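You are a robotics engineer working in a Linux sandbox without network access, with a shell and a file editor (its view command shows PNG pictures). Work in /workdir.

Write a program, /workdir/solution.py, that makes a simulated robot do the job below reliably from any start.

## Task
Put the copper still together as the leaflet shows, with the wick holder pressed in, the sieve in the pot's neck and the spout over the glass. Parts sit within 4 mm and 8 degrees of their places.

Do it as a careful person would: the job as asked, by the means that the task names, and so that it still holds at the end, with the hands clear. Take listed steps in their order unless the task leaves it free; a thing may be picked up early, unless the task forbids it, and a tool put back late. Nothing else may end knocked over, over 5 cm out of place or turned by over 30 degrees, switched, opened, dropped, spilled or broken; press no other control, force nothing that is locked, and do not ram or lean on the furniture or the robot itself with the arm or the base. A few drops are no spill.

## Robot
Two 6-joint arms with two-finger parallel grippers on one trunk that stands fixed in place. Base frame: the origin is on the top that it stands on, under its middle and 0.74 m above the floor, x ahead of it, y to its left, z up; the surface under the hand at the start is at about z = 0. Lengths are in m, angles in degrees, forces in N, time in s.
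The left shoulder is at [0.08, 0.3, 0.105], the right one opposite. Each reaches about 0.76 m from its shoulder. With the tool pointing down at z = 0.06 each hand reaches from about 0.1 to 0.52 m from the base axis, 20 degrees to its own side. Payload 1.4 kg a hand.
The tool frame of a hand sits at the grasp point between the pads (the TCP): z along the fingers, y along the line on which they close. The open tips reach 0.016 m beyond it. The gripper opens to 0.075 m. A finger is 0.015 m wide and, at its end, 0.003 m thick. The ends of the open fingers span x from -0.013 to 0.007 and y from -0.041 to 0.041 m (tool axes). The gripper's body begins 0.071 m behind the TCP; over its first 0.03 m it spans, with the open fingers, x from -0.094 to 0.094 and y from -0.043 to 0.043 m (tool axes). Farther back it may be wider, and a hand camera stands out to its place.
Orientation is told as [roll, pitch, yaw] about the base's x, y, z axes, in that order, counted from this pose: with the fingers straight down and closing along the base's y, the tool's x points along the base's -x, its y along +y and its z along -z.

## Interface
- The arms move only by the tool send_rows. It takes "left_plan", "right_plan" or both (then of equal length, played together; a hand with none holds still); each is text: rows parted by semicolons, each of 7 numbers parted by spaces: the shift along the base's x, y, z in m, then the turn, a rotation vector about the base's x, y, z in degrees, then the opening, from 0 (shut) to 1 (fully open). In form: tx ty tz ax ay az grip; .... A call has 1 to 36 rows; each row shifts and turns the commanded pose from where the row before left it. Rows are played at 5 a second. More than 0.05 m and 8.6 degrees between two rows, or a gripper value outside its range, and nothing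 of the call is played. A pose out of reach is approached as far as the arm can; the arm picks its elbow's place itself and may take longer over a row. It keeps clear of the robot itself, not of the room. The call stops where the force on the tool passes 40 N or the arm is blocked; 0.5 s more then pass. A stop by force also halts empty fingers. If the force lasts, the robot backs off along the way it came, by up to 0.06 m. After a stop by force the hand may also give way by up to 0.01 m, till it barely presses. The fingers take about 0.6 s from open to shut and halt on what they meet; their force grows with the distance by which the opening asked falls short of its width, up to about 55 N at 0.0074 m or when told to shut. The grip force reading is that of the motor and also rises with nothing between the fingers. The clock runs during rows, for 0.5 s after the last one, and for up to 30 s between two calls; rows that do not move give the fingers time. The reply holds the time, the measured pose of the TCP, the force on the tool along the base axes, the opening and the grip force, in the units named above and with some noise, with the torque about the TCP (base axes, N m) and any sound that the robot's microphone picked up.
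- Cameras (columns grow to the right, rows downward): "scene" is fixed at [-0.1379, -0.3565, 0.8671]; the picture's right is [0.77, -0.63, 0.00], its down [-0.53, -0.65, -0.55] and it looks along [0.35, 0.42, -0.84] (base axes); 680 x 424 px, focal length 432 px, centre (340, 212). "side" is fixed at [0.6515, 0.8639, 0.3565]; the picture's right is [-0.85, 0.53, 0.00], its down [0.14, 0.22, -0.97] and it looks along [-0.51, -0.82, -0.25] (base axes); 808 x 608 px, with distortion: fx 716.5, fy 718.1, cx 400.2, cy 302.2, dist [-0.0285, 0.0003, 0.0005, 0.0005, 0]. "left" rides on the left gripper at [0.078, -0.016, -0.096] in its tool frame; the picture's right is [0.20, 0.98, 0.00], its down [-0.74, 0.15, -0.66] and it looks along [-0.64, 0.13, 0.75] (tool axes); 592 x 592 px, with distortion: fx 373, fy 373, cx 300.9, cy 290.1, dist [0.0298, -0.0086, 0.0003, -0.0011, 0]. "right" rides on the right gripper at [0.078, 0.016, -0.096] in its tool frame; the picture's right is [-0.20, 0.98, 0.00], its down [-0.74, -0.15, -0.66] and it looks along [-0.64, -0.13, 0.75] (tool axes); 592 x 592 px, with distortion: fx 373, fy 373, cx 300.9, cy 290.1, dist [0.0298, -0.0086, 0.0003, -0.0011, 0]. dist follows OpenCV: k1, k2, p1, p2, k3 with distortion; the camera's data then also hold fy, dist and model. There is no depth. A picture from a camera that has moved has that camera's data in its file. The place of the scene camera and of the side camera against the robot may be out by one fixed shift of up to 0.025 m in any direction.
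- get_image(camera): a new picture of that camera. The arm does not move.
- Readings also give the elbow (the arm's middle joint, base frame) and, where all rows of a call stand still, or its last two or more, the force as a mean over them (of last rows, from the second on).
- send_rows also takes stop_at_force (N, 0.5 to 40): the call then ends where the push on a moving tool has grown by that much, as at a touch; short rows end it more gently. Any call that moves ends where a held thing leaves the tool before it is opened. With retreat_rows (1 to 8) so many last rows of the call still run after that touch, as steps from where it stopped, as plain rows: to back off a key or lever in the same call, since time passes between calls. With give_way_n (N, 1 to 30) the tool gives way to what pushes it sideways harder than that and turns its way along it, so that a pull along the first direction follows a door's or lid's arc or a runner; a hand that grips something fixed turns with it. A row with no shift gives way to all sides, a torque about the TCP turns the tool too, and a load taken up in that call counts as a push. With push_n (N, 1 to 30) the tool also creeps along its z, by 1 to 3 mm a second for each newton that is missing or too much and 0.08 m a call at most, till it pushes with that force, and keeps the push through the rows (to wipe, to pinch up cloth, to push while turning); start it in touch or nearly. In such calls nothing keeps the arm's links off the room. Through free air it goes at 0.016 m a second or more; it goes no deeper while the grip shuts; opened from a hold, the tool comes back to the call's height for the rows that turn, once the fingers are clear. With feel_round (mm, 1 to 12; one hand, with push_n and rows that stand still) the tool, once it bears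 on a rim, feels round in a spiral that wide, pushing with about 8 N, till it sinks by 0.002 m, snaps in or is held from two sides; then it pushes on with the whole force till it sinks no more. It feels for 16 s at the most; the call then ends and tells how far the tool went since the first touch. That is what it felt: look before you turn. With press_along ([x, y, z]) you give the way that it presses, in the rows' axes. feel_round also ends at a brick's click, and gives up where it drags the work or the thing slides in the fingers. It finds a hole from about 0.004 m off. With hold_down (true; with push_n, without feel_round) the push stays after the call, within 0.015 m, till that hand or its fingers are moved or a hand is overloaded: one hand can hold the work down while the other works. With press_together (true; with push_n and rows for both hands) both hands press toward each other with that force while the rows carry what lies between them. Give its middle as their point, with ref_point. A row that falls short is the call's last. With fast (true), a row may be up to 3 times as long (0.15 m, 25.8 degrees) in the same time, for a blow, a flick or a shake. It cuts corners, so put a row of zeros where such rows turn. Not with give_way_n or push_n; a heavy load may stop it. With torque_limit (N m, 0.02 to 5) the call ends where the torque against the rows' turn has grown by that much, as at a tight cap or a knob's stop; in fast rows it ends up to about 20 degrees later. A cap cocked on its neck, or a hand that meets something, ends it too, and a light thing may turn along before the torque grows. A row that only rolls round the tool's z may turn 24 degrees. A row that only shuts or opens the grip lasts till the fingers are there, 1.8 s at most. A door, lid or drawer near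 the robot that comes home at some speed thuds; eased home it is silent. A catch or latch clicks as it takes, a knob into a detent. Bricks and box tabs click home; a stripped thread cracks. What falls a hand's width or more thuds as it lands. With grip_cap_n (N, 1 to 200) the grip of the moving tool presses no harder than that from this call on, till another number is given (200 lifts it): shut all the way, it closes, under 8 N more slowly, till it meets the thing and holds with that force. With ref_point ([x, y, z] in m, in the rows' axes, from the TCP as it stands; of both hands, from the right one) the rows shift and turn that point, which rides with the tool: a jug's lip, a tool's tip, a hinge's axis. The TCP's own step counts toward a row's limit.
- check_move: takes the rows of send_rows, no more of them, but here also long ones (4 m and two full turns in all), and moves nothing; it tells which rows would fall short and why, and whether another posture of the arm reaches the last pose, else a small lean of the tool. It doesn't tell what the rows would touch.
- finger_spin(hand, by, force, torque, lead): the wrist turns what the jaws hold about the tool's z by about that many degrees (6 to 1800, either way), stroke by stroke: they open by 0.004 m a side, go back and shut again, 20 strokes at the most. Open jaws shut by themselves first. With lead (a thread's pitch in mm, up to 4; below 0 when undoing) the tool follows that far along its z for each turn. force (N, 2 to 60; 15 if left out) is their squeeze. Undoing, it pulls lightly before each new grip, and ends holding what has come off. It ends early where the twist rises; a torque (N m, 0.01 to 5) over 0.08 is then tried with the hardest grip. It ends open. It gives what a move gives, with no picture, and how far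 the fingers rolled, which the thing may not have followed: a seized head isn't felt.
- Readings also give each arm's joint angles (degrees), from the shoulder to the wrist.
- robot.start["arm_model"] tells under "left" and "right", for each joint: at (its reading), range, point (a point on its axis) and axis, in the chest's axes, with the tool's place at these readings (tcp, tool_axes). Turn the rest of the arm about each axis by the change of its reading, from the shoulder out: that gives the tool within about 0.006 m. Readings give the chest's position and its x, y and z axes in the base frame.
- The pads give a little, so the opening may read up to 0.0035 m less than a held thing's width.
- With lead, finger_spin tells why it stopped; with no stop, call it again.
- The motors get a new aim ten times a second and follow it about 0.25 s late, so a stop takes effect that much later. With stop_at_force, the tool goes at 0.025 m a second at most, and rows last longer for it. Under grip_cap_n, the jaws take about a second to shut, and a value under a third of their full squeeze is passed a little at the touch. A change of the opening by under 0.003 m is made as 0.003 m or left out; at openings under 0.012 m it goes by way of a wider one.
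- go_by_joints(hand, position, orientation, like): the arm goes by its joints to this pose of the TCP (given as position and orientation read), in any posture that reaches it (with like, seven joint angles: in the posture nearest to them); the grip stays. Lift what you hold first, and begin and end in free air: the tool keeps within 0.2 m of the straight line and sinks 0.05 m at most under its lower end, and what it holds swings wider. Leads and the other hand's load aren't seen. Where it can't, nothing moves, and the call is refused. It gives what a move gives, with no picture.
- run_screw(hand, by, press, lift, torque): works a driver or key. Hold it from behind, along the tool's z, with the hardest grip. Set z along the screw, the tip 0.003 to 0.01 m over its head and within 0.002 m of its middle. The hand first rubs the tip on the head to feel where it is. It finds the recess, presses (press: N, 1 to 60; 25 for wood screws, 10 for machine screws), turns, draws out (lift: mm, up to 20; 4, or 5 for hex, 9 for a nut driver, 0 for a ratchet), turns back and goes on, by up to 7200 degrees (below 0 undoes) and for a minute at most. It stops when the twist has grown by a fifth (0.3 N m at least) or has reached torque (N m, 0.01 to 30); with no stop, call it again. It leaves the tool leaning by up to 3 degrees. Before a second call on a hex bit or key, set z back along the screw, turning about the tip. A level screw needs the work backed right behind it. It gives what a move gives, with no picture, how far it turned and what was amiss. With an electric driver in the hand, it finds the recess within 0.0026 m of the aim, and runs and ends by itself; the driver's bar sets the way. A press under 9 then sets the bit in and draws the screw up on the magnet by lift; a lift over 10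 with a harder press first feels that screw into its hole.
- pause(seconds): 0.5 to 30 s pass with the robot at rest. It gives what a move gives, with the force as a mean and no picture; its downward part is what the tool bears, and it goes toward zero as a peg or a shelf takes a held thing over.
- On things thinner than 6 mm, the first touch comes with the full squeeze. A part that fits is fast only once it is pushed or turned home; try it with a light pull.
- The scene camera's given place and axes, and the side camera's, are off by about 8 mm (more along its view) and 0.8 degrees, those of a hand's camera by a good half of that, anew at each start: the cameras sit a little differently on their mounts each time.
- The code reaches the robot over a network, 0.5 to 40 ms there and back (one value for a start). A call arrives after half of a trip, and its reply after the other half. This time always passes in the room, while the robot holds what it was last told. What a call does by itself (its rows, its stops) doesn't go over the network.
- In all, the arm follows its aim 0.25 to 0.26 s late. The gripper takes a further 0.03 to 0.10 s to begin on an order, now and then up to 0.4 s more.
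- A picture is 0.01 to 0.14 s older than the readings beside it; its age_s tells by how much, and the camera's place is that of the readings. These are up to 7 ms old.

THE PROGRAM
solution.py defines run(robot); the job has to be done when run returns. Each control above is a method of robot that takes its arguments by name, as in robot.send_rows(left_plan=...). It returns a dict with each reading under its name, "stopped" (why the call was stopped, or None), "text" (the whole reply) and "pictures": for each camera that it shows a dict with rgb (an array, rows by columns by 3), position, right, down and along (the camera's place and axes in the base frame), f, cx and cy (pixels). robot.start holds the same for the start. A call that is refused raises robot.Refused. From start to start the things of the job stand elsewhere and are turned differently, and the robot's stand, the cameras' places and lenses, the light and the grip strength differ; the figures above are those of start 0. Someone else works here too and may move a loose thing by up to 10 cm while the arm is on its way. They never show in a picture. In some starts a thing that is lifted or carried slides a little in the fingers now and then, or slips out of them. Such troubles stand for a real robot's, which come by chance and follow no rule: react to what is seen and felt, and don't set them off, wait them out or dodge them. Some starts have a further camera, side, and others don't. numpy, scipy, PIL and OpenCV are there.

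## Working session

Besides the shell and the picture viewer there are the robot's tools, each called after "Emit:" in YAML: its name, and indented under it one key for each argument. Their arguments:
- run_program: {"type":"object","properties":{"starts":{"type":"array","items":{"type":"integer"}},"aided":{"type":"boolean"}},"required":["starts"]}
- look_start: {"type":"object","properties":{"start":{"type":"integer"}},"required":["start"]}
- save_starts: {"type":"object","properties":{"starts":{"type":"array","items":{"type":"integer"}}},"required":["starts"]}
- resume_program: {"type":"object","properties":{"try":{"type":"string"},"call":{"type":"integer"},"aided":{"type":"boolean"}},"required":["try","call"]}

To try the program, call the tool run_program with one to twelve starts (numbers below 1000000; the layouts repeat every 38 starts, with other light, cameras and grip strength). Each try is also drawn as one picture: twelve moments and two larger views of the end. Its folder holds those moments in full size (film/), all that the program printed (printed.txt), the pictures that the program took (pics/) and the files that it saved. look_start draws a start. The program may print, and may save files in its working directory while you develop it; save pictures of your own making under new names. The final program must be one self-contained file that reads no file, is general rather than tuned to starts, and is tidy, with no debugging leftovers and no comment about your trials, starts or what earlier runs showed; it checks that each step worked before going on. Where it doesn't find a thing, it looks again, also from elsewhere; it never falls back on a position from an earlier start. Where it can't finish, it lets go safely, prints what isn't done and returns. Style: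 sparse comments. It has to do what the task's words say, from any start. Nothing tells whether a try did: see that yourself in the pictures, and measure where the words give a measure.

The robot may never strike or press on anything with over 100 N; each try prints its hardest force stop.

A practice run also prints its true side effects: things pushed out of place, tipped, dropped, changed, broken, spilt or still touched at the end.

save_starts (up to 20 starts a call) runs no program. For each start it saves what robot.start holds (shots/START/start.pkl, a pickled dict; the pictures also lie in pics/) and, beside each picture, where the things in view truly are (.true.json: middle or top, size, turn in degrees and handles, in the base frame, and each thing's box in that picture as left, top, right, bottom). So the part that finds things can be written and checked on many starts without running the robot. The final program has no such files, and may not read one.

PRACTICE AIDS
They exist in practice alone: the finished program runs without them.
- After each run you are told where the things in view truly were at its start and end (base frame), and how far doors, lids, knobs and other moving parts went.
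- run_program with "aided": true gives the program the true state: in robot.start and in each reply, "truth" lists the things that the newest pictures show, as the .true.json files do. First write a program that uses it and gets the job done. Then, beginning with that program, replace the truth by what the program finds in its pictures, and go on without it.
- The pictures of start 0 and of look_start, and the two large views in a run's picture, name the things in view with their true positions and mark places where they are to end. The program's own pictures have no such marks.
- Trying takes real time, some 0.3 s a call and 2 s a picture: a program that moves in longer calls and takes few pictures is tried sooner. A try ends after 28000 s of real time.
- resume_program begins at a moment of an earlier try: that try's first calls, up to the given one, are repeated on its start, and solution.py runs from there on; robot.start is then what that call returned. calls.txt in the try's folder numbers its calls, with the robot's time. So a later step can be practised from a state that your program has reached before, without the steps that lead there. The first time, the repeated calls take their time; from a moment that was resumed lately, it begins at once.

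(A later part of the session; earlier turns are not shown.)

```bash
cd /workdir; cat src/h_plan.py
```

```text
from g_sight import *


# ---------------------------------------------------------------- where the parts belong

# What each part sits on, where on it, and how far it is let down into it (mm).
SEATS = {
    'burner': ('board', (0, 0, 20), 7),
    'wick': ('burner', (0, 0, 20.8), 9.2),
    'trivet': ('board', (0, 0, 20), 12),
    'pot': ('trivet', (0, 0, 60.2), 7.7),
    'sieve': ('pot', (0, 0, 71), 18.7),
    'column': ('pot', (0, 0, 78.3), 11.6),
    'dome': ('column', (0, 0, 45), 11.8),
    'glass': ('board', (196, 0, 20), 5),
    'pail': ('board', (130, 0, 70), 14),
    'coil': ('pail', (0, 0, 2.5), 30.5),
    'pipe': ('dome', (0, 0, -19.2), 12),
    'thermometer': ('pipe', (0, 0, 113.7), 19),
}
FOLDS = {'trivet': 3, 'pail': 1, 'pipe': 1}


def seat(world, name):
    base, at, _ = SEATS[name]
    p = apply(world.where(base), np.array(at) * MM)
    if name != 'pipe':
        return shift(p) @ spin(2, heading(world.where('board')))
    neck, cup = apply(world.where('dome'), [0, 0, 74 * MM]), apply(world.where('coil'), [0, 0, 122 * MM])
    way = unit((cup - neck) * [1, 1, 0])
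    spare = (cup - neck) @ way - 130 * MM
    return shift(np.r_[neck[:2], p[2]] + 0.3 * spare * way) @ spin(2, np.arctan2(way[1], way[0]))


def headroom(name):
    """How far above its seat the part is clear of everything."""
    return (87.2 if name == 'coil' else SEATS[name][2]) * MM


def turned_like(name, T, model):
    """T turned about its axis to the model's heading, as far as the part's symmetry allows."""
    angle = heading(inv(T) @ model)
    pitch = 2 * np.pi / FOLDS[name] if name in FOLDS else 1e-6
    return T @ spin(2, pitch * np.round(angle / pitch))


def unrolled(name, T):
    if name in FOLDS:
        return T
    return pose((spin(2, np.arctan2(T[1, 2], T[0, 2])) @ spin(1, tilt(T)))[:3, :3], T[:3, 3])


# ---------------------------------------------------------------- grips

Zone = namedtuple('Zone', 'width spots cost frame wall turns', defaults=(0, np.eye(4), 0, (0,)))
Grips = namedtuple('Grips', 'frames widths depths costs grace')
PLAY, BACK, LIFT = 16 * MM, 45 * MM, 25 * MM


def on_arc(index):
    path = SHAPES['pipe'].solids[2].path
    way = path[index + 1] - path[index - 1]
    return shift(path[index]) @ spin(1, np.arctan2(way[0], way[2]))


# The jaws close across the z axis of a zone's frame, or across a wall round it.
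# A spot is a height along that axis and how far beyond the TCP it is held (mm).
ZONES = {
    'burner': [Zone(47.8, [(14, 8), (15, 11), (17, 11), (10, 3)])],
    'wick': [Zone(22, [(15, 11), (18, 11), (17, 8)]), Zone(28, [(0, 12)], 2, shift([0, 0, 0.014]) @ spin(0, np.pi / 2))],
    'trivet': [Zone(10.2, [(63, 3)], wall=42.8, turns=range(0, 120, 15)),
               Zone(7.2, [(35, 6)], 3, shift([0, 0.043, 0]), turns=range(0, 360, 30)),
               *(Zone(9.8, [(0, 4)], 3, spin(2, a * DEG) @ shift([0.0428, 0, 0.063]) @ spin(0, np.pi / 2), turns=(0, 180))
                 for a in (0, 30, 60))],
    'pot': [Zone(48, [(81, 0), (83, 6), (80, 10)])],
    'sieve': [Zone(12.2, [(29, 4), (30, 9), (32, 11)]), Zone(39.6, [(1.2, 10)], 3)],
    'column': [Zone(47.8, [(42, 0), (44, 7), (30, 0)])],
    'dome': [Zone(19, [(67, 4), (68, 9)]), Zone(58.8, [(29, 2)], 2)],
    'glass': [Zone(39.8, [(27, 0), (29, 6), (20, 3)])],
    'pail': [Zone(3.9, [(83, 7)], wall=35.5, turns=range(0, 360, 15))],
    'coil': [Zone(18, [(102.5, 8), (105, 10), (108, 4)]), Zone(50.6, [(62, -3)], 2)],
    'pipe': [*(Zone(9.6, [(0, 2)], cost, on_arc(k), turns=range(0, 360, 30)) for k, cost in ((12, 0.5), (17, 0), (22, 0.2))),
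             Zone(12.2, [(122, 4)], 1.5, turns=range(0, 360, 30))],
    'thermometer': [Zone(29.8, [(24.7, 3), (24.7, 8), (23, 11.5)])],
}
PAD = np.array([(x, 0, z) for z in np.arange(15.5, -35, -4)
                for x in np.linspace(0.71 * z - 16, 6.5, int(7 - z / 5))]) * MM


def opening(width):
    return min(width + PLAY, FULL)


@cache
def grips(name):
    """The tool's poses in the part's frame at which the hand fits round it."""
    shape, arm, found = SHAPES[name], Arm('left'), []
    rolls = spin(2, np.arange(6) * np.pi / 3 if name == 'coil' else np.zeros(1))

    def distance(frames, points):
        points = apply(frames, points)
        return np.min([shape.distance(apply(T, points.reshape(-1, 3))) for T in rolls], 0).reshape(points.shape[:2])

    for zone in ZONES[name]:
        leans = np.arange(-180, 180, 15 if name == 'pipe' or (name in FOLDS and zone.cost) else 7.5)
        height, depth, side, turn, lean = np.array([(*spot, side, turn, lean) for spot in zone.spots for turn in zone.turns
                                                    for side in {zone.wall, -zone.wall} for lean in leans]).T
        frames = (zone.frame @ spin(2, turn * DEG) @ shift(np.c_[0 * side, side, height] * MM) @ spin(1, lean * DEG)
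                  @ pose(DOWN) @ shift(np.c_[4 * (side != 0), 0 * side, -depth] * MM))
        width, balls = zone.width * MM, arm.hand_balls(opening(zone.width * MM) + (6 * MM if zone.wall else 0))
        pads = PAD + [0, width / 2 + (3.5 if zone.wall else 0.8) * MM, 0]
        ok = np.ones(len(frames), bool)
        for back in (0, 0.012, 0.025):
            spare = distance(frames[ok] @ shift(-back * UP), balls[:, :3]) - balls[:, 3]
            ok[ok] = (spare > np.where(balls[:, 3] < 11 * MM, 4 * MM, 8 * MM)).all(1)
        ok[ok] = distance(frames[ok], np.r_[pads, pads * [1, -1, 1]]).min(1) > 0
        v = apply(inv(frames @ arm.lens()), [[0, 0, 0]])[:, 0]
        unseen = np.clip(abs(v[:, 1] / np.maximum(v[:, 2], MM) + 0.2) - 0.4, 0, 0.6)
        cost = zone.cost + 0.5 * (depth / 11) ** 2 + unseen + (lean / (30 if zone.wall else 150)) ** 2
        found.append([frames[ok], np.full(ok.sum(), width), depth[ok] * MM, cost[ok], np.zeros(ok.sum())])
    return Grips(*map(np.concatenate, zip(*found)))


# ---------------------------------------------------------------- plans

Move = namedtuple('Move', 'arm width depth take leave lay_by')


def stations(arm, tools, lift):
    """The postures at the part, drawn back from it, and raised."""
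    return arm.solve(np.array([tools, tools @ shift(-BACK * UP), shift(lift * UP) @ tools]))


class Place:
    """A pose of a part, and what it costs each arm to hold it there with each grip and turn."""

    def __init__(self, world, name, T, lift, choice):
        self.world, self.name, self.lift, self.choice = world, name, lift, choice
        count = FOLDS.get(name, 24)
        self.turned = T @ spin(2, np.arange(count) * 2 * np.pi / count)
        self.cost, self.checked = np.full((2, len(choice.frames), count), np.inf, np.float32), [False, False]
        rows, balls = np.einsum('tj,gjk->gtk', self.turned[:, 2], choice.frames), np.r_[LINK_BALLS[3], CAMERA_BALLS]
        grip, turn = np.nonzero((rows[..., :3] @ balls[:, :3].T + rows[..., 3:] - balls[:, 3]).min(-1) > 0)
        tools = self.turned[turn] @ choice.frames[grip]
        for k, arm in enumerate(world.arms.values()):
            reach = norm(tools[:, :2, 3] - foot(arm.hand)[:2])
            near = reach < 0.76
            spare = room(stations(arm, tools[near], lift)).min(0)
            cost = 2 * np.maximum(1 - spare / (15 * DEG), 0) ** 2 + (reach[near] / 0.5) ** 2
            self.cost[k, grip[near], turn[near]] = np.where(spare > (3 - 2 * choice.grace[grip[near]]) * DEG, cost, np.inf)
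        self.best = self.cost.min(2)

    def check(self, k):
        """Adds the cost of coming close to other things."""
        arm = list(self.world.arms.values())[k]
        for width in np.unique(self.choice.widths):
            grip, turn = np.nonzero(np.isfinite(self.cost[k]) & (self.choice.widths == width)[:, None])
            at, back, raised = stations(arm, self.turned[turn] @ self.choice.frames[grip], self.lift)
            spare, least = np.full(len(at), FAR), (4 - 8 * self.choice.grace[grip]) * MM
            for q in (at, back, (at + back) / 2, raised):
                for some in np.array_split(np.flatnonzero(spare > least), len(at) // 300 + 1):
                    if len(some):
                        spare[some] = np.minimum(spare[some], self.world.clearance(
                            arm, q[some], opening(width), [self.name], alone=True, tips=2.5))
            self.cost[k, grip, turn] += np.where(spare > least, 3 * np.maximum(1 - spare / 0.022, 0) ** 2, np.inf)
        self.best, self.checked[k] = self.cost.min(2), True

    def tool(self, k, grip):
        return self.turned[self.cost[k, grip].argmin()] @ self.choice.frames[grip]


def lay_bys(world, name):
    """Poses on free parts of the table in which the part can be put down."""
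    cells = apply(world.where('board'), np.mgrid[-0.42:0.55:0.03, -0.21:0.25:0.03, :1].reshape(3, -1).T)[:, :2]
    ring = 0.03 * np.c_[np.cos(np.arange(8) * np.pi / 4), np.sin(np.arange(8) * np.pi / 4), np.zeros(8)]
    points = np.c_[cells, np.full(len(cells), 0.012)][:, None] + np.r_[0 * ring[:1], ring, 2 * ring]
    free = world.gaps(points, 0, [name], table=False)
    free = np.where(free[:, 0] < FAR, free[:, 0], np.minimum(free[:, 1:9].min(1) + 0.03, free[:, 9:].min(1) + 0.06))
    reach = np.sort([norm(cells - foot(hand)[:2]) for hand in SIDE], 0)
    worth = 10 * free - 4 * abs(reach[0] - 0.35) - 3 * np.maximum(reach[1] - 0.45, 0)
    worth[(free < SHAPES[name].radius + 0.012) | (reach[0] < 0.17)] = -np.inf
    found = []
    for _ in range(12):
        if worth.max() == -np.inf:
            break
        cell = cells[worth.argmax()]
        worth[norm(cells - cell) < 0.085] = -np.inf
        for R in LAYS[name]:
            for yaw in np.arange(0, 360, 30 if name in FOLDS or abs(R[2, 2]) < 0.999 else 360):
                T = spin(2, yaw * DEG) @ R
                found.append(shift([*cell - apply(T, SHAPES[name].centre)[:2], -lowest(name, T)]) @ T)
    return found


def cheapest(places, in_hand, price):
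    """The cheapest moves to places[0], each as (from, arm, grip, to), and their cost."""
    costs, legs, source, best = np.array([place.best for place in places]), [], None, ([], np.inf)
    for _ in range(4):
        down = (in_hand + costs).reshape(len(places), -1)
        legs.append((down.argmin(1), source))
        if down[0].min() < best[1]:
            moves, to = [], 0
            for how, origin in legs[::-1]:
                k, grip = divmod(how[to], costs.shape[2])
                moves.insert(0, (None if origin is None else origin[k, grip], k, grip, to))
                to = moves[0][0]
            best = moves, down[0].min()
        up = down.min(1)[:, None, None] + costs + price
        up[0] = np.inf
        source, in_hand = up.argmin(0), up.min(0)
    return best


def plan(world, name, shunned=()):
    """The first move on the part's way to its seat, by way of the table if need be."""
    arms, holder, choice = list(world.arms.values()), world.holder(name), grips(name)
    price = choice.costs + 4
    for tried in shunned:
        price = price + 4 * (norm(offset(choice.frames, tried)[:, 3:]) < 20 * DEG)
    if holder:
        choice = Grips(*(np.r_[a, [b]] for a, b in zip(choice, (inv(world.poses[name]), holder.gap, 0, 0, 1))))
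        price, start = np.r_[price, np.inf], None
    else:
        start = Place(world, name, unrolled(name, world.where(name)), LIFT, choice)
    places = [Place(world, name, seat(world, name), headroom(name) + 0.015, choice)]
    for enough in (14, np.inf):
        while True:
            in_hand = np.full(places[0].best.shape, np.inf) if holder else start.best + price
            if holder:
                in_hand[arms.index(holder), -1] = 6
            moves, cost = cheapest(places, in_hand, price)
            open_points = [(place, k) for i, k, _, j in moves for place in (start if i is None else places[i], places[j])
                           if place and not place.checked[k]]
            if not open_points:
                break
            open_points[0][0].check(open_points[0][1])
        if cost < enough:
            _, k, grip, to = moves[0]
            return Move(arms[k], choice.widths[grip], choice.depths[grip], start and start.tool(k, grip),
                        places[to].tool(k, grip), to > 0), cost, len(moves)
        if len(places) == 1:
            places += [Place(world, name, T, LIFT, choice) for T in lay_bys(world, name)]
    raise Trouble(f'no way to bring the {name} to its place')


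COLLAR, STRADDLE, PUSH = 20.8 * MM, 10 * MM, 32


def plan_press(world, name):
    """The arm, and the tool's pose from the top of the part, for a push with the fingertips."""
    yaw, lean = DEG * np.mgrid[0:360:15, -40:31:10].reshape(2, -1)
    frames = spin(2, yaw) @ spin(1, lean) @ pose(DOWN) @ shift(np.c_[5 * np.sign(lean), 0 * lean, 0 * lean - 15.5] * MM)
    tools, options = shift(apply(world.where(name), [0, 0, COLLAR])) @ frames, []
    for arm in world.arms.values():
        q = arm.solve(shift(np.array([-0.05, 0, BACK])[:, None, None] * UP) @ tools)
        spare = np.min([world.clearance(arm, some, STRADDLE, [name], alone=True) for some in q[1:]], 0)
        cost = (lean / 0.5) ** 2 + norm(tools[:, :2, 3] - foot(arm.hand)[:2]) - np.minimum(room(q).min(0), 0.2) * 5
        cost[(room(q).min(0) < 2 * DEG) | (spare < 4 * MM)] = np.inf
        options.append((cost.min(), arm, frames[cost.argmin()]))
    cost, arm, frame = min(options, key=lambda option: option[0])
    if cost == np.inf:
        raise Trouble(f'no way to press the {name}')
    return arm, frame


LAYS = {name: [spin(1, angle * DEG) for angle in {'wick': (90,), 'coil': (90,), 'thermometer': (90,)}.get(name, (0,))]
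        for name in PARTS}
LAYS['pipe'] = [spin(0, np.pi / 2), spin(0, -np.pi / 2)]
```

```bash
cd /workdir; cat src/i_job.py; cat dev/train.py
```

```text
from h_plan import *


# ---------------------------------------------------------------- the job

PARKS = DEG * np.array([[turn, -20, 75, 65, 0, 0] for turn in (-70, -35, 0, 35, 70)])
IN_HAND = np.r_[[1.5 * MM] * 3, [2 * DEG] * 3]
LET_GO = np.r_[[1.5 * MM] * 2, 3 * MM, [2.5 * DEG] * 3]
FEET = {'trivet': LEGS, 'pail': [(0, 0, 0), (25, 0, 0)], 'pipe': [(0, 0, 81), (130, 0, 0)]}
PROBES = MM * np.array([(0, 0, 0), (0, 0, 0), (0, 0, 0), (1.3, 0, 0), (-0.7, 1.1, 0), (-0.7, -1.1, 0), (0, 0, 0)])


def feet(name):
    return np.array(FEET.get(name, [(0, 0, 0)])) * MM


CELLS = np.mgrid[-0.14:0.67:0.04, -0.82:0.83:0.04, 0.02:0.03].reshape(3, -1).T


class Job(Driver):
    def __init__(self, robot):
        super().__init__(robot, World())
        self.done, self.shunned, self.unloaded, self.pressed = [], {name: [] for name in PARTS}, {}, False

    # ------------------------------------------------------------ looking

    def look(self, arm):
        """Takes a picture in, and forgets the things that are not where they were."""
        world = self.world
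        shot = self.robot.get_image(camera=arm.hand)['pictures'][arm.hand]
        sure = [name for name in FIXTURES if world.proof.get(name, 0) > 0.75]
        sight = Sight(world, arm, shot)
        matches = sight.absorb([name for name in SHAPES if name not in self.done + sure])
        for name, match in matches.items():
            if match.area > 150 and match.score < 0.15 and name not in sure and not world.holder(name):
                if sight.extent(name, world.where(name))[2] > 0.6:
                    world.forget(name)
                    self.done = [other for other in self.done if other != name]
        return matches

    def view(self, points, weights, spans):
        """Looks at the points with the free arm that can do it best. Returns that arm, or None."""
        world = self.world
        options = [(*choose_view(world, arm, points, weights, spans, self.rng), arm)
                   for arm in world.arms.values() if not arm.load]
        worth, q, arm = max(options, key=lambda option: option[0])
        try:
            if worth > 0:
                self.go(arm, q, FULL)
                self.look(arm)
                return arm
        except Trouble as trouble:
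            print(trouble)
        return None

    def inspect(self, name, span=0.2):
        points = apply(self.world.where(name), SHAPES[name].balls[::7, :3])
        ones = np.ones(len(points))
        for stretch in (1, 1.3, 1.8):
            if self.view(points, ones, ones * stretch * max(span, 1.8 * SHAPES[name].radius)):
                return

    def find(self, names):
        """Looks over the table, and closely at whatever hints at them, till these things are known."""
        world, spans, unseen = self.world, np.array([[0.36], [0.2]]) + 0 * CELLS[:, 0], np.ones((2, len(CELLS)))

        def around(point, width):
            return np.exp(-(norm((CELLS - point)[:, :2]) / width) ** 2)

        for _ in range(70):
            missing = [name for name in names if name not in world.poses]
            hints = sum(around(world.centre(name), 0.03) for name in names if world.proof.get(name, 1) < 0.55) * unseen[1]
            if not missing and hints.max() < 0.1:
                return
            hints += sum(around(world.clues[name], 0.03) for name in missing if name in world.clues) * unseen[1]
            likely = sum(0.03 + around(world.last_seen[name], 0.15) if name in world.last_seen else 1 for name in missing)
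            weights = unseen * [[1], [0.04]] * likely * world.on_table(CELLS) + [[0], [25]] * hints
            weights *= world.gaps(CELLS, 0, PARTS, table=False) > -5 * MM
            some = weights > 1e-4 * weights.max()
            arm = self.view(CELLS[some.nonzero()[1]], weights[some], spans[some])
            if arm:
                camera = arm.tool() @ arm.lens()
                shown = quality(camera, CELLS, spans) * unhidden(world, arm, camera[:3, 3], CELLS + 0.02 * UP)
                unseen *= (1 - 0.85 * shown) * np.where(weights == weights.max(), 0.8, 1)
        if missing:
            raise Trouble(f'cannot find the {" and the ".join(missing)}')

    def watch(self, arm, doubt=0.25 * IN_HAND):
        """Looks at how the load lies in the hand."""
        name = arm.load
        for scale in (1, 8):
            self.world.loosen(name, np.minimum(scale * doubt, 4 * IN_HAND))
            match = self.look(arm).get(name)
            if match and match.score > 0.7:
                return
        if not match or match.score < 0.4:
            self.world.forget(name)
            self.friction[arm.hand].reload(self.unloaded[arm.hand])
            raise Trouble(f'the {name} is not in the hand')

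    # ------------------------------------------------------------ single moves

    def make_way(self, arm, postures):
        """Parks the other arm clear of these postures."""
        other = self.world.other(arm)
        points, radii = arm.balls(postures, FULL)
        spots, sizes = other.balls(PARKS, FULL)
        worth = np.minimum([separation(points, radii, spot, sizes).min() for spot in spots], 0.12)
        worth += self.world.clearance(other, PARKS, FULL, alone=True) - 0.03 * travel(PARKS, other.q)
        if travel(PARKS[worth.argmax()], other.q) > 0.02:
            self.go(other, PARKS[worth.argmax()])

    def withdraw(self, arm, gap):
        self.grip(arm, gap)
        self.reach(arm, arm.tool() @ shift(-BACK * UP), 0.25)

    def pick(self, name, move):
        """Takes the part up, unless it turns out to lie elsewhere."""
        world, arm, planned = self.world, move.arm, self.world.where(name)
        grip = inv(planned) @ move.take

        def target(back):
            if name not in world.poses:
                raise Trouble(f'the {name} has gone')
            T = world.where(name)
            T = T @ spin(2, heading(inv(T) @ planned)) if name not in FOLDS else T
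            if norm(offset(move.take, T @ grip) / [1, 1, 1, 40, 40, 40]) > 6 * MM:
                raise Trouble(f'the {name} lies elsewhere')
            return T @ grip @ shift(-back * UP)

        q = arm.solve(move.take @ shift(-np.array([0.12, 0.095, 0.07, BACK])[:, None] * UP))
        self.make_way(arm, q)
        for outlook in q[:3][(room(q[:3]) > 2 * DEG) & (world.clearance(arm, q[:3], FULL) > 0.015)][:1]:
            self.go(arm, outlook, FULL)
            self.look(arm)
        self.go(arm, arm.solve(target(BACK)), opening(move.width))
        self.look(arm)
        self.settle(arm, target(BACK - 5 * MM), np.zeros((1, 3)), 1.5 * MM)
        try:
            self.reach(arm, target(6 * MM), 0.2)
            self.look(arm)
            self.settle(arm, target(0), [move.depth * UP], 0.9 * MM)
            self.grip(arm, 0, grip_cap_n=30 if name == 'glass' else 200)
            if abs(arm.gap + MM - move.width) > (8 if name == 'wick' else 5) * MM:
                self.shunned[name].append(inv(unrolled(name, planned)) @ move.take)
                raise Trouble(f'the fingers missed the {name}')
        except Trouble:
            self.withdraw(arm, opening(move.width))
            raise
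        world.put(name, inv(arm.tool()) @ world.where(name), IN_HAND)
        arm.load, self.unloaded[arm.hand] = name, self.friction[arm.hand].terms[:, 0].copy()
        self.friction[arm.hand].reload()
        self.reach(arm, shift(LIFT * UP) @ arm.tool(), 0.15)
        self.watch(arm)

    def release(self, arm, width):
        world, name = self.world, arm.load
        T, arm.load = world.where(name), None
        world.put(name, T, LET_GO)
        world.proof[name] = 0.6
        self.friction[arm.hand].reload(self.unloaded[arm.hand])
        self.withdraw(arm, opening(width))
        return self.look(arm).get(name)

    def lay(self, name, move):
        """Puts the part down on the table."""
        world, arm = self.world, move.arm

        def target(height):
            return shift((height - lowest(name, move.leave @ world.poses[name])) * UP) @ move.leave

        self.make_way(arm, arm.solve(target(LIFT)[None]))
        self.go(arm, arm.solve(target(LIFT)))
        self.watch(arm)
        self.reach(arm, target(4 * MM), 0.2)
        self.reach(arm, target(-MM), 0.06, free=False)
        self.release(arm, move.width)

    def insert(self, name, move):
        """Lets the part down into its seat."""
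        world, arm, depth = self.world, move.arm, SEATS[name][2] * MM

        def target(height, aside=np.zeros(3)):
            T = turned_like(name, seat(world, name), move.leave @ world.poses[name])
            return shift(height * UP + aside) @ T @ inv(world.poses[name])

        def hover(height, aside=np.zeros(3)):
            self.settle(arm, target(height, aside), apply(world.poses[name], feet(name)), 0.65 * MM)

        def height():
            return (apply(world.where(name), feet(name)) - apply(seat(world, name), feet(name)))[:, 2].max()

        self.make_way(arm, arm.solve(target(headroom(name))[None]))
        self.go(arm, arm.solve(target(headroom(name) + 0.015)))
        self.watch(arm)
        if headroom(name) > depth:
            hover(headroom(name) + 4 * MM)
            self.watch(arm)
        for aside in PROBES:
            self.reach(arm, target(depth + 4 * MM), 0.15)
            self.watch(arm)
            hover(depth + 1.5 * MM, aside)
            self.reach(arm, target(max(depth - 7 * MM, -2 * MM), aside), 0.04, free=False)
            world.loosen(arm.hand, ARM_DOUBT[18:])
            self.watch(arm, 0.5 * IN_HAND)
            if height() < max(depth - 4 * MM, 1.5 * MM):
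                break
        else:
            self.reach(arm, target(headroom(name) + 0.015), 0.15)
            raise Trouble(f'the {name} does not go in')
        for lower in (2 * MM, 6 * MM):
            if height() > MM:
                self.reach(arm, shift(-(height() + lower) * UP) @ arm.tool(), 0.08, free=False)
        self.release(arm, move.width)

    def press(self, name):
        """Pushes the part home with a fingertip on either side of its middle."""
        world = self.world
        arm, frame = plan_press(world, name)

        def target(height):
            return shift(apply(world.where(name), [0, 0, COLLAR]) + height * UP) @ frame

        self.make_way(arm, arm.solve(target(BACK)[None]))
        self.go(arm, arm.solve(target(BACK)), STRADDLE)
        self.look(arm)
        self.reach(arm, target(0.012), 0.2)
        self.look(arm)
        self.settle(arm, target(2 * MM), [0.015 * UP], 0.8 * MM)
        idle, force = np.array(self.reply[arm.hand + '_contact_force']), np.zeros(3)
        try:
            for _ in range(12):
                step = np.clip((force - PUSH * UP) / 1500, -0.012, 0.012) - 0.001 * UP
                self.play(arm, arm.solve(shift(np.linspace(0, step, 4)[[1, 2, 3, 3]]) @ arm.tool(self.aimed(arm))))
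                force = np.array(self.reply[arm.hand + '_contact_force']) - idle
                print('force', force, 1e3 * (arm.tool() - target(0))[:3, 3], self.reply['text'][-200:])
                if force[2] > PUSH - 2:
                    self.pressed = True
                    break
        finally:
            self.reach(arm, target(0.004), 0.1, free=False)
            self.reach(arm, target(BACK), 0.2)
        world.loosen(name, LET_GO)
        self.look(arm)

    def seated(self, name, proud=0.0):
        world = self.world
        if name not in world.poses or world.holder(name):
            return False
        T = turned_like(name, seat(world, name), world.where(name))
        step = offset(T, world.where(name))
        miss = apply(world.where(name), feet(name)) - apply(T, feet(name))
        miss[:, 2] -= np.clip(miss[:, 2], 0, proud)
        return norm(miss).max() < 2.5 * MM and norm(step[3:]) < 5 * DEG + 10 * proud

    def advance(self, name):
        """Takes one step with the part."""
        world = self.world
        self.find([name, *FIXTURES])
        if name == 'wick' and not self.pressed and self.seated(name, 0.012):
            return self.press(name)
        if self.seated(name):
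            T = turned_like(name, seat(world, name), world.where(name))
            world.assume(name, T, [MM, MM, 0.5 * MM, 0.03, 0.03, 1] if name == 'coil' else [MM, MM, 0.3 * MM, 0.005, 0.005, 1])
            self.done.append(name)
            return
        move = plan(world, name, self.shunned[name])[0]
        if not world.holder(name):
            self.pick(name, move)
        elif move.lay_by:
            self.lay(name, move)
        else:
            self.insert(name, move)

    def assemble(self):
        if not self.world.poses:
            for arm in self.world.arms.values():
                self.glide(arm, [DEG * np.array([0, 15, 70, 70, 0, 0]), REST])
            self.find(list(SHAPES))
        steps = dict.fromkeys(PARTS, 0)
        while todo := [name for name in PARTS if name not in self.done]:
            name = todo[0]
            steps[name] += 1
            if steps[name] > 14:
                raise Trouble(f'gave up on the {name}')
            try:
                self.advance(name)
            except Trouble as trouble:
                print(trouble)

    def work(self):
        try:
            self.assemble()
        except Trouble as trouble:
            print(trouble)
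        for arm in self.world.arms.values():
            try:
                self.go(arm, PARKS[2])
            except Trouble as trouble:
                print(trouble)
        print('not done:', [name for name in PARTS if name not in self.done])


def run(robot):
    Job(robot).work()
import os,sys; os.environ.setdefault('OPENBLAS_NUM_THREADS','1')
import numpy as np,cv2,pickle,time,glob
from scipy.linalg.blas import sgemm
cv2.setNumThreads(1)
from still import LABELS,OWNER,SHAPES
NC=len(LABELS); F=np.float32
WID=[16,32,40,48,48]; HEAD=24
def shapes():
    S=[(9*12,WID[0])]
    for l,b in zip(range(1,5),(1,2,1,1)):
        S+=[(4*WID[l-1],WID[l])]+[(9*WID[l],WID[l])]*b
    for l in (3,2,1): S+=[(WID[l+1],WID[l]),(9*WID[l],WID[l])]
    return S+[(WID[1],4*HEAD),(9*WID[0],HEAD),(HEAD,NC)]
def init(rng):
    W=[]
    for i,(a,b) in enumerate(shapes()):
        w=np.zeros((a+1,b),F); w[:-1]=rng.normal(0,1,(a,b))*np.sqrt((0.6 if a%9==0 and i else 1.3)/a); W.append(w)
    W[-1][:-1]*=.3; W[-1][-1,2:]=-3
    return W
def acc(c,a,b): sgemm(1.,b.T,a.T,1.,c.T,overwrite_c=True)
class V:
    def __init__(s,x): s.x=x; s.g=None
    def add(s,g): s.g=g if s.g is None else s.g+g
class Tape:
    def __init__(s,W): s.W=W; s.G=[None]*len(W); s.i=0; s.t=[]
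    def conv(s,v,relu=False,need=True):
        i=s.i; s.i+=1; W=s.W[i]; n,h,w,c=v.x.shape; co=W.shape[1]
        if len(W)==c+1:
            X=v.x.reshape(-1,c); y=X@W[:-1]; y+=W[-1]
            if relu: np.maximum(y,0,out=y)
            o=V(y.reshape(n,h,w,co))
            def back():
                g=o.g.reshape(-1,co)
                if relu: g=g*(y>0)
                s.G[i]=np.r_[X.T@g,np.ones((1,len(g)),F)@g]; v.add((g@W[:-1].T).reshape(v.x.shape))
        else:
            R=w+1; M=n*(h+1)*R; P=np.zeros((M+2*R+2,c),F); P[R+1:R+1+M].reshape(n,h+1,R,c)[:,:h,:w]=v.x
            offs=[a*R+b for a in range(3) for b in range(3)]; Y=np.empty((M,co),F); Y[:]=W[-1]; B=2048
            for m in range(0,M,B):
                e=min(M,m+B)
                for k,f in enumerate(offs): acc(Y[m:e],P[m+f:e+f],W[k*c:(k+1)*c])
            y=Y.reshape(n,h+1,R,co)[:,:h,:w]; y=np.maximum(y,0) if relu else y.copy(); o=V(y)
            def back():
                Q=np.zeros((M+2*R+2,co),F); g=Q[R+1:R+1+M]; g.reshape(n,h+1,R,co)[:,:h,:w]=o.g*(y>0) if relu else o.g
                G=np.zeros_like(W); G[-1]=np.ones(M,F)@g; D=np.zeros((M,c),F) if need else None
                WT=[np.ascontiguousarray(W[k*c:(k+1)*c].T) for k in range(9)]
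                for m in range(0,M,B):
                    e=min(M,m+B)
                    for k,f in enumerate(offs):
                        sgemm(1.,g[m:e].T,P[m+f:e+f].T,1.,G[k*c:(k+1)*c].T,trans_b=True,overwrite_c=True)
                        if need: acc(D[m:e],Q[m+2*R+2-f:e+2*R+2-f],WT[k])
                s.G[i]=G
                if need: v.add(D.reshape(n,h+1,R,c)[:,:h,:w])
        s.t.append(back); return o
    def op(s,v,f,b):
        o=V(f(v.x)); s.t.append(lambda:v.add(b(o.g))); return o
    def plus(s,a,b,relu=False):
        y=a.x+b.x
        if relu: np.maximum(y,0,out=y)
        o=V(y)
        def back():
            g=o.g*(y>0) if relu else o.g; a.add(g); b.add(g)
        s.t.append(back); return o
def fold(x): n,h,w,c=x.shape; return x.reshape(n,h//2,2,w//2,2*c).swapaxes(2,3).reshape(n,h//2,w//2,4*c)
def unfold(x): n,h,w,c=x.shape; return x.reshape(n,h,w,2,c//2).swapaxes(2,3).reshape(n,2*h,2*w,c//4)
def halve(g): g=g[:,::2]+g[:,1::2]; return g[:,:,::2]+g[:,:,1::2]
def net(t,x):
    sk=[t.conv(V(fold(x)),True,False)]
    for b in (1,2,1,1):
        v=t.conv(t.op(sk[-1],fold,unfold),True)
        for _ in range(b): v=t.plus(v,t.conv(v,True))
        sk.append(v)
    for s in sk[3:0:-1]:
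        v=t.plus(t.op(t.conv(v),lambda x:x.repeat(2,1).repeat(2,2),halve),s,True); v=t.plus(v,t.conv(v,True))
    a=t.op(t.conv(v),unfold,fold)
    return t.plus(a,t.conv(sk[0]),True)
CW=np.r_[.5,.5,[{'leaflet':.4,'board':.6,'board strip':.6,'board rack':.7,'pot':1,'pail':1,'pail inside':1}.get(l,5 if l in('wick tip','wick plug','thermometer stem') else 3 if l.split()[0] in('wick','thermometer','sieve') or l in('pail spout','pipe end','pipe well','coil stem','trivet leg') else 1.5) for l in LABELS[2:]],np.zeros(256-NC)].astype(F)
def grads(W,x,lab,rng):
    t=Tape(W); v=net(t,x); n,h,w,c=v.x.shape
    L=fold(lab[...,None]).reshape(-1,4); edge=np.stack([cv2.morphologyEx(l[::2,::2],cv2.MORPH_GRADIENT,np.ones((3,3),'u1'))>0 for l in lab]).ravel()
    cw=CW[L]; wt=cw.max(1)*(cw.min(1)>0)*(1+2*edge); keep=np.where(edge,1,np.where(L[:,0]>1,.4,.15)).astype(F)
    i=np.flatnonzero((rng.random(len(L),F)<keep)&(wt>0)); wt=(wt[i]/keep[i]/len(L)).astype(F); L=L[i]
    X=v.x.reshape(-1,c)[i]; z=W[-1][:-1].T@X.T+W[-1][-1][:,None]; z-=z.max(0); p=np.exp(np.maximum(z,-30)); s=p.sum(0); p/=s; a=np.arange(len(i))
    loss=float(wt@(np.log(s)-z[L.T,a].mean(0)))
    for k in range(4): p[L[:,k],a]-=.25
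    p*=wt; t.G[-1]=np.r_[X.T@p.T,p.sum(1)[None]]; g=np.zeros((n*h*w,c),F); g[i]=p.T@W[-1][:-1].T; v.g=g.reshape(v.x.shape)
    for b in t.t[::-1]: b()
    return loss,t.G
def ortho(g):
    X=g/(np.linalg.norm(g)+1e-12); T=X.shape[0]>X.shape[1]; X=X.T if T else X
    for _ in range(5): A=X@X.T; X=3.4445*X+(-4.775*A+2.0315*A@A)@X
    return X.T if T else X
def pack(bgr,lab,**more):
    spots={}
    for k in np.unique(lab):
        if 1<k<255:
            y,x=np.nonzero(lab==k)
            if len(y)>12: j=np.random.randint(0,len(y),6); spots.setdefault(int(OWNER[k]),[]).append(np.c_[x[j],y[j]])
    return dict(jpg=cv2.imencode('.jpg',bgr,[cv2.IMWRITE_JPEG_QUALITY,94,cv2.IMWRITE_JPEG_SAMPLING_FACTOR,cv2.IMWRITE_JPEG_SAMPLING_FACTOR_444])[1],png=cv2.imencode('.png',lab)[1],
                spots={k:np.concatenate(v).astype('i2') for k,v in spots.items()},area={k:int((OWNER[np.minimum(lab,NC-1)]==k)[lab<255].sum()) for k in spots},**more)
def unpack(d): return cv2.imdecode(d['jpg'],1)[:,:,::-1].copy(),cv2.imdecode(d['png'],0)
class Feed:
    def __init__(s,D,rng,size=192):
        s.D,s.rng,s.size=D,rng,size; s.by={}
        for i,d in enumerate(D):
            for k in d['spots']: s.by.setdefault(k,[]).append((i,min(d['area'][k],4000)**.5*d.get('w',1)))
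        s.by={k:(np.array([a for a,b in v]),np.cumsum([b for a,b in v])) for k,v in s.by.items()}
        s.keys=[k for k in s.by for _ in range({0:4,1:1,3:4,13:3}.get(k,2))]; s.noise=rng.normal(0,1,(size*3,size*3,3)).astype(F); s.cut=[]; s.pool=[]
    def warp(s,im,lab,c,jit):
        r=s.rng; n=s.size; a=r.uniform(-180,180) if r.random()<.3 else r.normal(0,20); sc=np.exp(r.normal(.03,.2))
        A=cv2.getRotationMatrix2D((0,0),a,sc)[:,:2]@(np.diag([r.choice([-1,1]),1])+r.normal(0,.03,(2,2))); M=np.c_[A,n/2+r.uniform(-jit,jit,2)*n-A@c]
        return cv2.warpAffine(im,M,(n,n),flags=cv2.INTER_LINEAR,borderMode=cv2.BORDER_REPLICATE if r.random()<.5 else cv2.BORDER_CONSTANT),cv2.warpAffine(lab,M,(n,n),flags=cv2.INTER_NEAREST,borderValue=255)
    def refill(s):
        r=s.rng; k=s.keys[r.integers(len(s.keys))]; ids,cum=s.by[k]; d=s.D[ids[np.searchsorted(cum,r.random()*cum[-1])]]; im,lab=unpack(d)
        x,l=s.warp(im,lab,d['spots'][k][r.integers(len(d['spots'][k]))],.3); s.pool.append((x,l))
        if k>1 and d['area'][k]>400:
            m=(OWNER[np.minimum(l,NC-1)]==k)&(l<255)
            if m.sum()>300 and list(SHAPES)[k]!='glass': s.cut=s.cut[-40:]+[(x.copy(),l.copy(),m)]
        if r.random()<.45: s.pool.append(s.warp(im,lab,r.uniform(70,[520,380]),0))
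        else:
            k=list(d['spots'])[r.integers(len(d['spots']))]; s.pool.append(s.warp(im,lab,d['spots'][k][r.integers(len(d['spots'][k]))],.35))
    def one(s):
        r=s.rng; n=s.size
        while len(s.pool)<24: s.refill()
        x,l=s.pool.pop(r.integers(len(s.pool))); x=x.astype(F)
        if s.cut and r.random()<.25:
            y,ly,m=s.cut[r.integers(len(s.cut))]; m=m&(l!=1)&(l!=255); a=cv2.blur(m.astype(F),(2,2) if 0 else (3,3))[...,None]; a=np.clip(a*1.5-.25,0,1); x+=a*(y-x); l=np.where(m,ly,l)
        if r.random()<.35: x=cv2.GaussianBlur(x,(0,0),r.uniform(.4,1.2))
        elif r.random()<.2: x=x+(x-cv2.GaussianBlur(x,(0,0),1))*r.uniform(0,1)
        sat=np.exp(r.normal(0,.1)); A=(np.eye(3)*sat+(1-sat)/3)*np.exp(r.normal(0,.04,(3,1))+r.normal(0,.16))*np.exp(c:=r.normal(0,.08))
        x=cv2.transform(x,np.c_[A,np.full(3,100*(1-np.exp(c)))]); i,j=r.integers(0,2*n,2); x+=s.noise[i:i+n,j:j+n]*F(abs(r.normal(0,2.5)))
        return np.clip(x,0,255)*F(1/64)-2,l
    def batch(s,n):
        b=[s.one() for _ in range(n)]; return np.stack([a for a,_ in b]),np.stack([a for _,a in b])
if __name__=='__main__':
    out,minutes,lr=sys.argv[1],float(sys.argv[2]),float(sys.argv[3]); start=sys.argv[4]
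    D=[d for g in sys.argv[5:] for f in sorted(glob.glob(g)) for d in pickle.load(open(f,'rb'))]
    rng=np.random.default_rng(); W=init(rng) if start=='-' else pickle.load(open(start,'rb')); print(len(D),'pictures',sum(w.size for w in W),'weights',flush=True)
    feed=Feed(D,rng); M=[0*w for w in W]; S=[0*w for w in W]; t0=time.process_time(); it=0; run=[]; E=[w.copy() for w in W]
    while (u:=(time.process_time()-t0)/60/minutes)<1:
        it+=1; G=None
        for _ in range(4):
            loss,g=grads(W,*feed.batch(3),rng); run.append(loss); G=g if G is None else [a+b for a,b in zip(G,g)]
        gn=np.sqrt(sum((g*g).sum() for g in G)); ref=gn if it==1 else .98*ref+.02*min(gn,2*ref); G=[g*F(min(1,1.5*ref/gn)) for g in G]
        a=F(lr*min(1,it/60)*min(1,(1-u)/.7+.01))
        for i,(w,g,m,s) in enumerate(zip(W,G,M,S)):
            m*=.93; m+=.07*g; s*=.99; s+=.01*g*g; ad=m/(np.sqrt(s/(1-.99**it))+1e-12)
            if i<len(W)-1: w[:-1]*=1-a*.03; w[:-1]-=a*ortho(.93*m[:-1]+.07*g[:-1])*F(max(1,w.shape[1]/w.shape[0])**.5); w[-1]-=.3*a*ad[-1]
            else: w-=.4*a*ad
            E[i]+=.02*(w-E[i])
        if it%500==0: print(it,'%.2f'%u,'%.4f'%np.mean(run),flush=True); run=[]; pickle.dump(E,open(out,'wb'))
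    pickle.dump(E,open(out,'wb')); print('done',it)
```

```bash
cd /workdir; cat dev/label.py dev/truth.py dev/tplan.py dev/errfit.py dev/q1.py dev/mont.py; ls runs | tail -30; df -h . | tail -1
```

```text
import os,sys; os.environ.setdefault('OPENBLAS_NUM_THREADS','1')
from truth import *
import still,pickle,glob,time,train
cv2.setNumThreads(1)
np.set_printoptions(precision=2,suppress=True,linewidth=200)
def shots(d):
    L=pickle.load(open(d+'/log.pkl','rb'))
    files=[f for f in sorted(glob.glob(d+'/pics/*.png'),key=lambda f:int(f.split('/')[-1].split('_')[0])) if not f.split('/')[-1].startswith('000_')]
    assert len(files)==len(L)
    for l,f in zip(L,files): l['pic']['rgb']=cv2.imread(f)[:,:,::-1].copy(); l['file']=f
    return L
def setq(w,l):
    for h,a in w.arms.items(): w.move(a,l['q'][h],l['gap'][h])
def support(s,bodies,sig=1.2):
    out={}
    for o in s.outlines(bodies):
        T=s.frame(o.body); p,n=s.place(apply(T,o.points),o.along@T[:3,:3].T); m,c=s.to_edges(p,n,sig); out[o.body]=(float((c*np.exp(-.5*(m/.8)**2)).sum()),len(c))
    return out
def render(s,ignore=()):
    w=s.world; y,x=np.mgrid[:ROWS,:592]; rays=s.rays(np.c_[x.ravel(),y.ravel()]); t,k=w.cast(s.eye,rays); k=k.astype('u1')
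    k[(k>1)&(s.eye[2]+np.where(k>1,t,0)*rays[:,2]<-.0005)]=0
    sub=(slice(1,None,4),)*2; r4=rays.reshape(ROWS,592,3)[sub].reshape(-1,3); t4=cv2.dilate(np.where(k>1,t,0).reshape(ROWS,592).astype('f'),np.ones((5,5),'u1'))[sub].ravel()
    hid=w.behind_robot(s.arm,s.eye,r4,t4).reshape(ROWS//4,148).repeat(4,0).repeat(4,1).ravel()
    k[hid&(k>1)]=255; k[(k==1)&(t>.17)&(norm(s.eye+np.minimum(t,1)[:,None]*rays-s.tool[:3,3])>.13)]=255
    for c,r in ignore:
        c=np.array(c)-s.eye; k[(c@c-(rays@c)**2<r*r)&(rays@c>0)&(t>norm(c)-r)]=255
    k=k.reshape(ROWS,592); hand=(k==1).astype('u1'); k[(cv2.morphologyEx(hand,cv2.MORPH_GRADIENT,np.ones((7,7),'u1'))>0)&(y>345)]=255
    return k
COL=np.random.default_rng(1).integers(40,255,(256,3)).astype('u1'); COL[0]=0; COL[255]=255
def tint(rgb,l):
    im=rgb[:,:,::-1].copy(); e=(l!=np.roll(l,1,0))|(l!=np.roll(l,1,1)); m=l>1; im[m]=im[m]*.75+COL[l][m]*.25; im[e]=(0,255,0); return im[::-1,::-1]
def label(d):
    L=shots(d); w=World(); S=[]; tr={}
    for l in L[::-1]:
        for t in l['truth']:
            if t['name'] in NAMES: tr[NAMES[t['name']]]=t
    first=dict(tr); lying=[n for n,t in tr.items() if 3<t['tilt']<177]; now={}
    def follow(l,cur):
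        for t in l['truth']:
            n=NAMES.get(t['name'])
            if n and n not in lying and (norm(np.subtract(t['centre'],cur[n]['centre']))>.0015): cur[n]=t; put(n,t)
    def put(n,t): w.put(n,from_truth(t),[.0004,.0004,1e-4,.001,.001,.01] if n!='pipe' else [.0004,.0004,.0005,.01,.01,.01])
    for n,T in poses_from(first.values()).items():
        if n=='board': w.put(n,T,[.0015,.0015,1e-4,.001,.001,.004])
        elif n not in lying: put(n,first[n])
    w.loosen('leaflet',[.002,.002,.002,.01,.01,.01])
    for l in L: setq(w,l); S.append(Sight(w,w.arms[l['hand']],l['pic']))
    def sweep(order,after=None):
        for i in order:
            l,s=L[i],S[i]; setq(w,l); follow(l,tr); s.aim(); l['m']=s.absorb([]); l['err']=s.arm.error
            if after: after(i)
    every=list(range(len(L))); sweep(every)
    for h in SIDE: w.loosen(h,ARM_DOUBT*np.repeat([.15,1],[18,6]))
    sweep(every[::-1]); bad=[]; info={}
    for n in lying:
        t=first[n]; c=np.array(t['centre']); views=[]
        if max(norm(np.subtract(u['centre'],c)) for l in L for u in l['truth'] if u['name']==t['name'])>.003: bad.append(n); continue
        for l,s in zip(L,S):
            setq(w,l); s.arm.error=l['err']; s.aim()
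            if s.inside(s.project(c[None]))[0] and unhidden(w,s.arm,s.eye,c[None])[0]: views.append((norm(c-s.eye),l,s))
        views=sorted(views,key=lambda v:v[0])[:4]; keep=w.state(); res=[]
        def trial(T,rounds):
            tot=0; w.poses[n]=T; doubt=np.zeros(len(w.cov)); doubt[w.slots[n]]=[.001,.001,.0007,.04,.04,.04]
            for _,l,s in views:
                setq(w,l); s.arm.error=l['err']; s.aim()
                if rounds: s.fit([n],rounds,np.diag(doubt**2))
                a,b=support(s,[n],1.2 if rounds else 2).get(n,(0,0)); tot+=a-.15*b
            return tot,w.poses[n]
        still.LABEL_TRUST=.3
        res=[trial(from_truth(t,lie,roll),[]) for lie in((0,90,180,270) if n=="coil" else range(0,360,15)) for roll in(range(0,360,20) if n=='coil' else [0])]
        res=sorted([trial(T,[(6,2.5),(4,1.3)]) for _,T in sorted(res,key=lambda r:-r[0])[:5 if n=='coil' else 4]],key=lambda r:-r[0])
        T=res[0][1]; info[n]=(round(res[0][0]),round(res[1][0]),round((np.arctan2(T[1,2],T[0,2])/DEG-t['yaw'])%360),round(tilt(T)/DEG),(1e3*(apply(T,SHAPES[n].centre*[0,0,1])-c)).round(1))
        w.restore(keep); w.put(n,T,[.001,.001,.0007,.05,.05,.05])
        if not views: bad.append(n); del w.poses[n]
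    still.LABEL_TRUST=.3
    sweep(every); out=[]; qa=[]
    def emit(i):
        l,s=L[i],S[i]; sup=support(s,[n for n in w.poses if s.in_view(n)]); a,b=np.sum([v for k,v in sup.items()]+[(0,1)],0)
        ign=[(u['centre'],max(u['size'])*.7) for u in l['truth'] if NAMES.get(u['name']) in bad]
        qa.append(a/b if b>60 else .5); out.append(train.pack(s.rgb[:,:,::-1],render(s,ign),qa=qa[-1],sup=sup,file=l['file']))
        l['camera'],l['poses']=s.camera,dict(w.poses)
    sweep(every[::-1],emit)
    B=w.poses['board']; rel=lambda n:np.r_[(inv(B)@w.poses[n])[:2,3]*1e3].round(1)
    print(d[-7:],'qa %.2f %.2f'%(np.median(qa),min(qa)),info,bad,[k for k in PARTS if k not in first],B[:2,3]*1e3,flush=True)
    for l in L: l['pic'].pop('rgb')
    k=d.split('start')[-1]; pickle.dump(out,open(f'/workdir/data/s{k}.pkl','wb')); pickle.dump(L,open(f'/workdir/data/fit{k}.pkl','wb')); still.LABEL_TRUST=1
    return out
def show(D,path='/workdir/tmp/a.jpg',cols=4,size=(444,336)):
    import mont; mont.mont([tint(*train.unpack(d)) for d in D],cols,path,size,['%.2f'%d.get('qa',0) for d in D])
if __name__=='__main__':
    for k in sys.argv[1:]: label(glob.glob(f'/workdir/runs/01[0-3]_start{k}')[0])
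"""Development only: a world made from the truth."""
from still import *
NAMES={'spirit burner':'burner','iron trivet':'trivet','copper pot':'pot','herb sieve':'sieve','copper column':'column','copper onion dome':'dome','small glass':'glass','copper cooling pail':'pail','copper coil':'coil','swan neck pipe':'pipe','round thermometer':'thermometer','wick holder':'wick','leaflet':'leaflet'}
def from_truth(t,lie=0,roll=0):
    n=NAMES[t['name']]; R=spin(2,t['yaw']*DEG)
    if t['tilt']>3: R=spin(2,(t['yaw']+lie)*DEG)@spin(1,t['tilt']*DEG)@spin(2,roll*DEG)
    mid=np.array([{'pail':.013,'pipe':.065}.get(n,0),0,t['size'][2]/2])
    return pose(R[:3,:3],np.array(t['centre'])-R[:3,:3]@mid)
def poses_from(truth):
    P={NAMES[t['name']]:from_truth(t) for t in truth if t['name'] in NAMES}
    c=np.array([t for t in truth if 'swan' in t['name']][0]['centre'])*[1,1,0]
    P['board']=shift(c+(-.14,.3606,0))@spin(2,-np.pi/2)
    return P
class Fake:
    """A robot that does exactly what it is told."""
    class Refused(Exception): pass
    def __init__(s):
        s.T={h:pose(DOWN,[.398,.295*SIDE[h],.118]) for h in SIDE}; s.g=dict.fromkeys(SIDE,1.); s.t=0; s.calls=0; s.start=s.reply()
    def reply(s):
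        r={'stopped':None,'text':'','t':s.t}
        for h in SIDE:
            r[h+'_position']=s.T[h][:3,3]; r[h+'_orientation']=Rotation.from_matrix(s.T[h][:3,:3]@DOWN).as_euler('xyz',degrees=True); r[h+'_finger_gap']=s.g[h]*FULL
        return r
    def send_rows(s,**kw):
        s.calls+=1
        for h in SIDE:
            for row in kw.get(h+'_plan','').split(';'):
                if not row: continue
                v=np.array(row.split(),float); assert norm(v[:3])<=.05 and norm(v[3:6])<=8.6,v
                s.T[h]=nudge(s.T[h],v[:6]*[1,1,1,DEG,DEG,DEG]); s.g[h]=v[6]; s.t+=.2
        return s.reply()
import os,sys; os.environ.setdefault('OPENBLAS_NUM_THREADS','1')
from truth import *
import pickle,time
def world_of(k):
    L=pickle.load(open(f'/workdir/data/fit{k}.pkl','rb')); w=World(); w.poses=dict(L[0]['poses'])
    for a in w.arms.values(): a.q=REST
    return w
if __name__=='__main__':
  t=time.time(); print({n:len(grips(n).frames) for n in PARTS},time.time()-t)
  for k in sys.argv[1:]:
    w=world_of(k); t=time.time(); out=[]
    for n in PARTS:
        try:
            m,c,legs=plan(w,n); G=inv(w.where(n))@m.take
            out.append(f"{n[:4]}:{m.arm.hand[0]}{np.arctan2(G[2,0],-G[2,2])/DEG:.0f}/{c:.0f}"+'*'*(legs-1))
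        except Trouble as e: out.append(n+':FAIL')
        w.poses[n]=seat(w,n)
    print(int(k)%38,' '.join(out),'%.0fs'%(time.time()-t),flush=True)
from data import *
from scipy.optimize import least_squares
V=[o for o in load(5) if o['cam'] in SIDE]; S=pickle.load(open('/workdir/tmp/sfm5.pkl','rb'))
def six(x): return pose(rot(x[3:6]),x[:3])
def grav(h,q):
    pts,ax,T=chain(h,q)
    ms=[(1,.5*(pts[:,1]+pts[:,2]),1.3),(2,.5*(pts[:,2]+pts[:,3]),1.0),(3,pts[:,4],.45),(4,apply(T,[[-.044,0,-.14]])[:,0],.4),(5,apply(T,[[-.03,0,-.08]])[:,0],.6)]
    tau=np.zeros_like(q)
    for k,c,m in ms:
        for j in range(k+1): tau[:,j]+=(np.cross(c-pts[:,j],[0,0,-9.81*m])*ax[:,j]).sum(1)
    return tau
for h in SIDE:
    W=[o for o in V if o['cam']==h and S[o['file']][1]>130]
    q=np.array([o['q'] for o in W]); C=np.array([S[o['file']][0] for o in W]); qc=np.array([ik(h,o['cmd'])[0] for o in W]); tau=grav(h,q)
    for use in ([0,0,0],[1,0,0],[0,1,0],[1,1,0],[1,1,1]):
        def res(x):
            G=six(np.r_[x[12:14],0,0,0,x[14]]); qq=q+x[:6]+use[0]*x[16:22]*tau+use[1]*x[22:28]*(qc-q)+use[2]*x[28:34]*(q-q.mean(0))
            P=G@fk(h,qq)@mount(h)@six(x[6:12]); P[:,:3,3]*=1+x[15]; D=inv(P)@C
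            return np.r_[D[:,:3,3].ravel()/.0005,rotvec(D[:,:3,:3]).ravel()/.002,x[:6]/.05,x[6:9]/.004,x[9:12]/.01,x[12:16]/.02,x[16:22]/.02,x[22:28],x[28:]/.02]
        s=least_squares(res,np.zeros(34)); x=s.x; n=len(W)*3
        print(h,use,len(W),'rms mm',(s.fun[:n].reshape(-1,3).std(0)*.5),'deg',np.degrees(s.fun[n:2*n].reshape(-1,3).std(0)*.002))
        print('   off',np.degrees(x[:6]),'cam',x[6:9]*1e3,np.degrees(x[9:12]),'g',x[12:16]); print('   comp',np.degrees(x[16:22]),'lag',x[22:28],'gain',x[28:])
from label import *
import mont
ims=[];tags=[]
def crops(k,n,m=3):
    D=pickle.load(open(f'/workdir/data/s{k}.pkl','rb')); j=list(SHAPES).index(n)
    for d in sorted(D,key=lambda d:-d['area'].get(j,0))[:m]:
        rgb,l=train.unpack(d); y,x=np.nonzero((OWNER[np.minimum(l,41)]==j)&(l<255)); c=((x.min()+x.max())//2,(y.min()+y.max())//2); r=int(max(np.ptp(x),np.ptp(y))*.7)+6
        M=np.array([[1,0,r-c[0]],[0,1,r-c[1]]],float)*130/r; M[:,2]+=(130/r-1)/2
        a=cv2.warpAffine(rgb,M,(260,260),flags=cv2.INTER_CUBIC); b=cv2.warpAffine(l,M,(260,260),flags=cv2.INTER_NEAREST)
        im=a[:,:,::-1].copy(); e=(b!=np.roll(b,1,0))|(b!=np.roll(b,1,1)); im[e]=(0,255,0); ims.append(im[::-1,::-1]); tags.append(f'{k} {n}')
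if __name__=='__main__':
    for a in sys.argv[1:]:
        k,n,m=a.split(','); crops(k,n,int(m))
    mont.mont(ims,7,'/workdir/tmp/a.jpg',(260,260),tags)
import cv2,numpy as np,glob,sys
def mont(ims,cols,out,size=None,labels=None):
    o=[]
    for i,im in enumerate(ims):
        if isinstance(im,str): im=cv2.imread(im)
        im=np.ascontiguousarray(im)
        if size: im=cv2.resize(im,size if isinstance(size,tuple) else (size,size),interpolation=cv2.INTER_AREA if (size if not isinstance(size,tuple) else size[0])<im.shape[1] else cv2.INTER_CUBIC)
        if labels: cv2.putText(im,str(labels[i]),(4,18),0,.6,(0,255,0),2)
        o.append(im)
    while len(o)%cols: o.append(0*o[0])
    cv2.imwrite(out,np.vstack([np.hstack(o[i:i+cols]) for i in range(0,len(o),cols)]))
if __name__=='__main__':
    f=sys.argv[4:]
    mont([cv2.imread(x)[::-1,::-1] if ('left' in x or 'right' in x) else cv2.imread(x) for x in f],int(sys.argv[2]),sys.argv[1],int(sys.argv[3]),[x.split('/')[-1][:-4] for x in f])
012_start63
013_start64
013_start65
013_start66
013_start67
013_start68
013_start69
013_start70
013_start71
013_start72
013_start73
013_start74
013_start75
014_start38
014_start39
014_start41
014_start43
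015_start38
016_start38
017_start38
018_start68
019_start38
019_start39
019_start41
020_start76
020_start77
020_start78
020_start79
020_start83
020_start88
/dev/vda        252G  3.9G   78G   5% /
```

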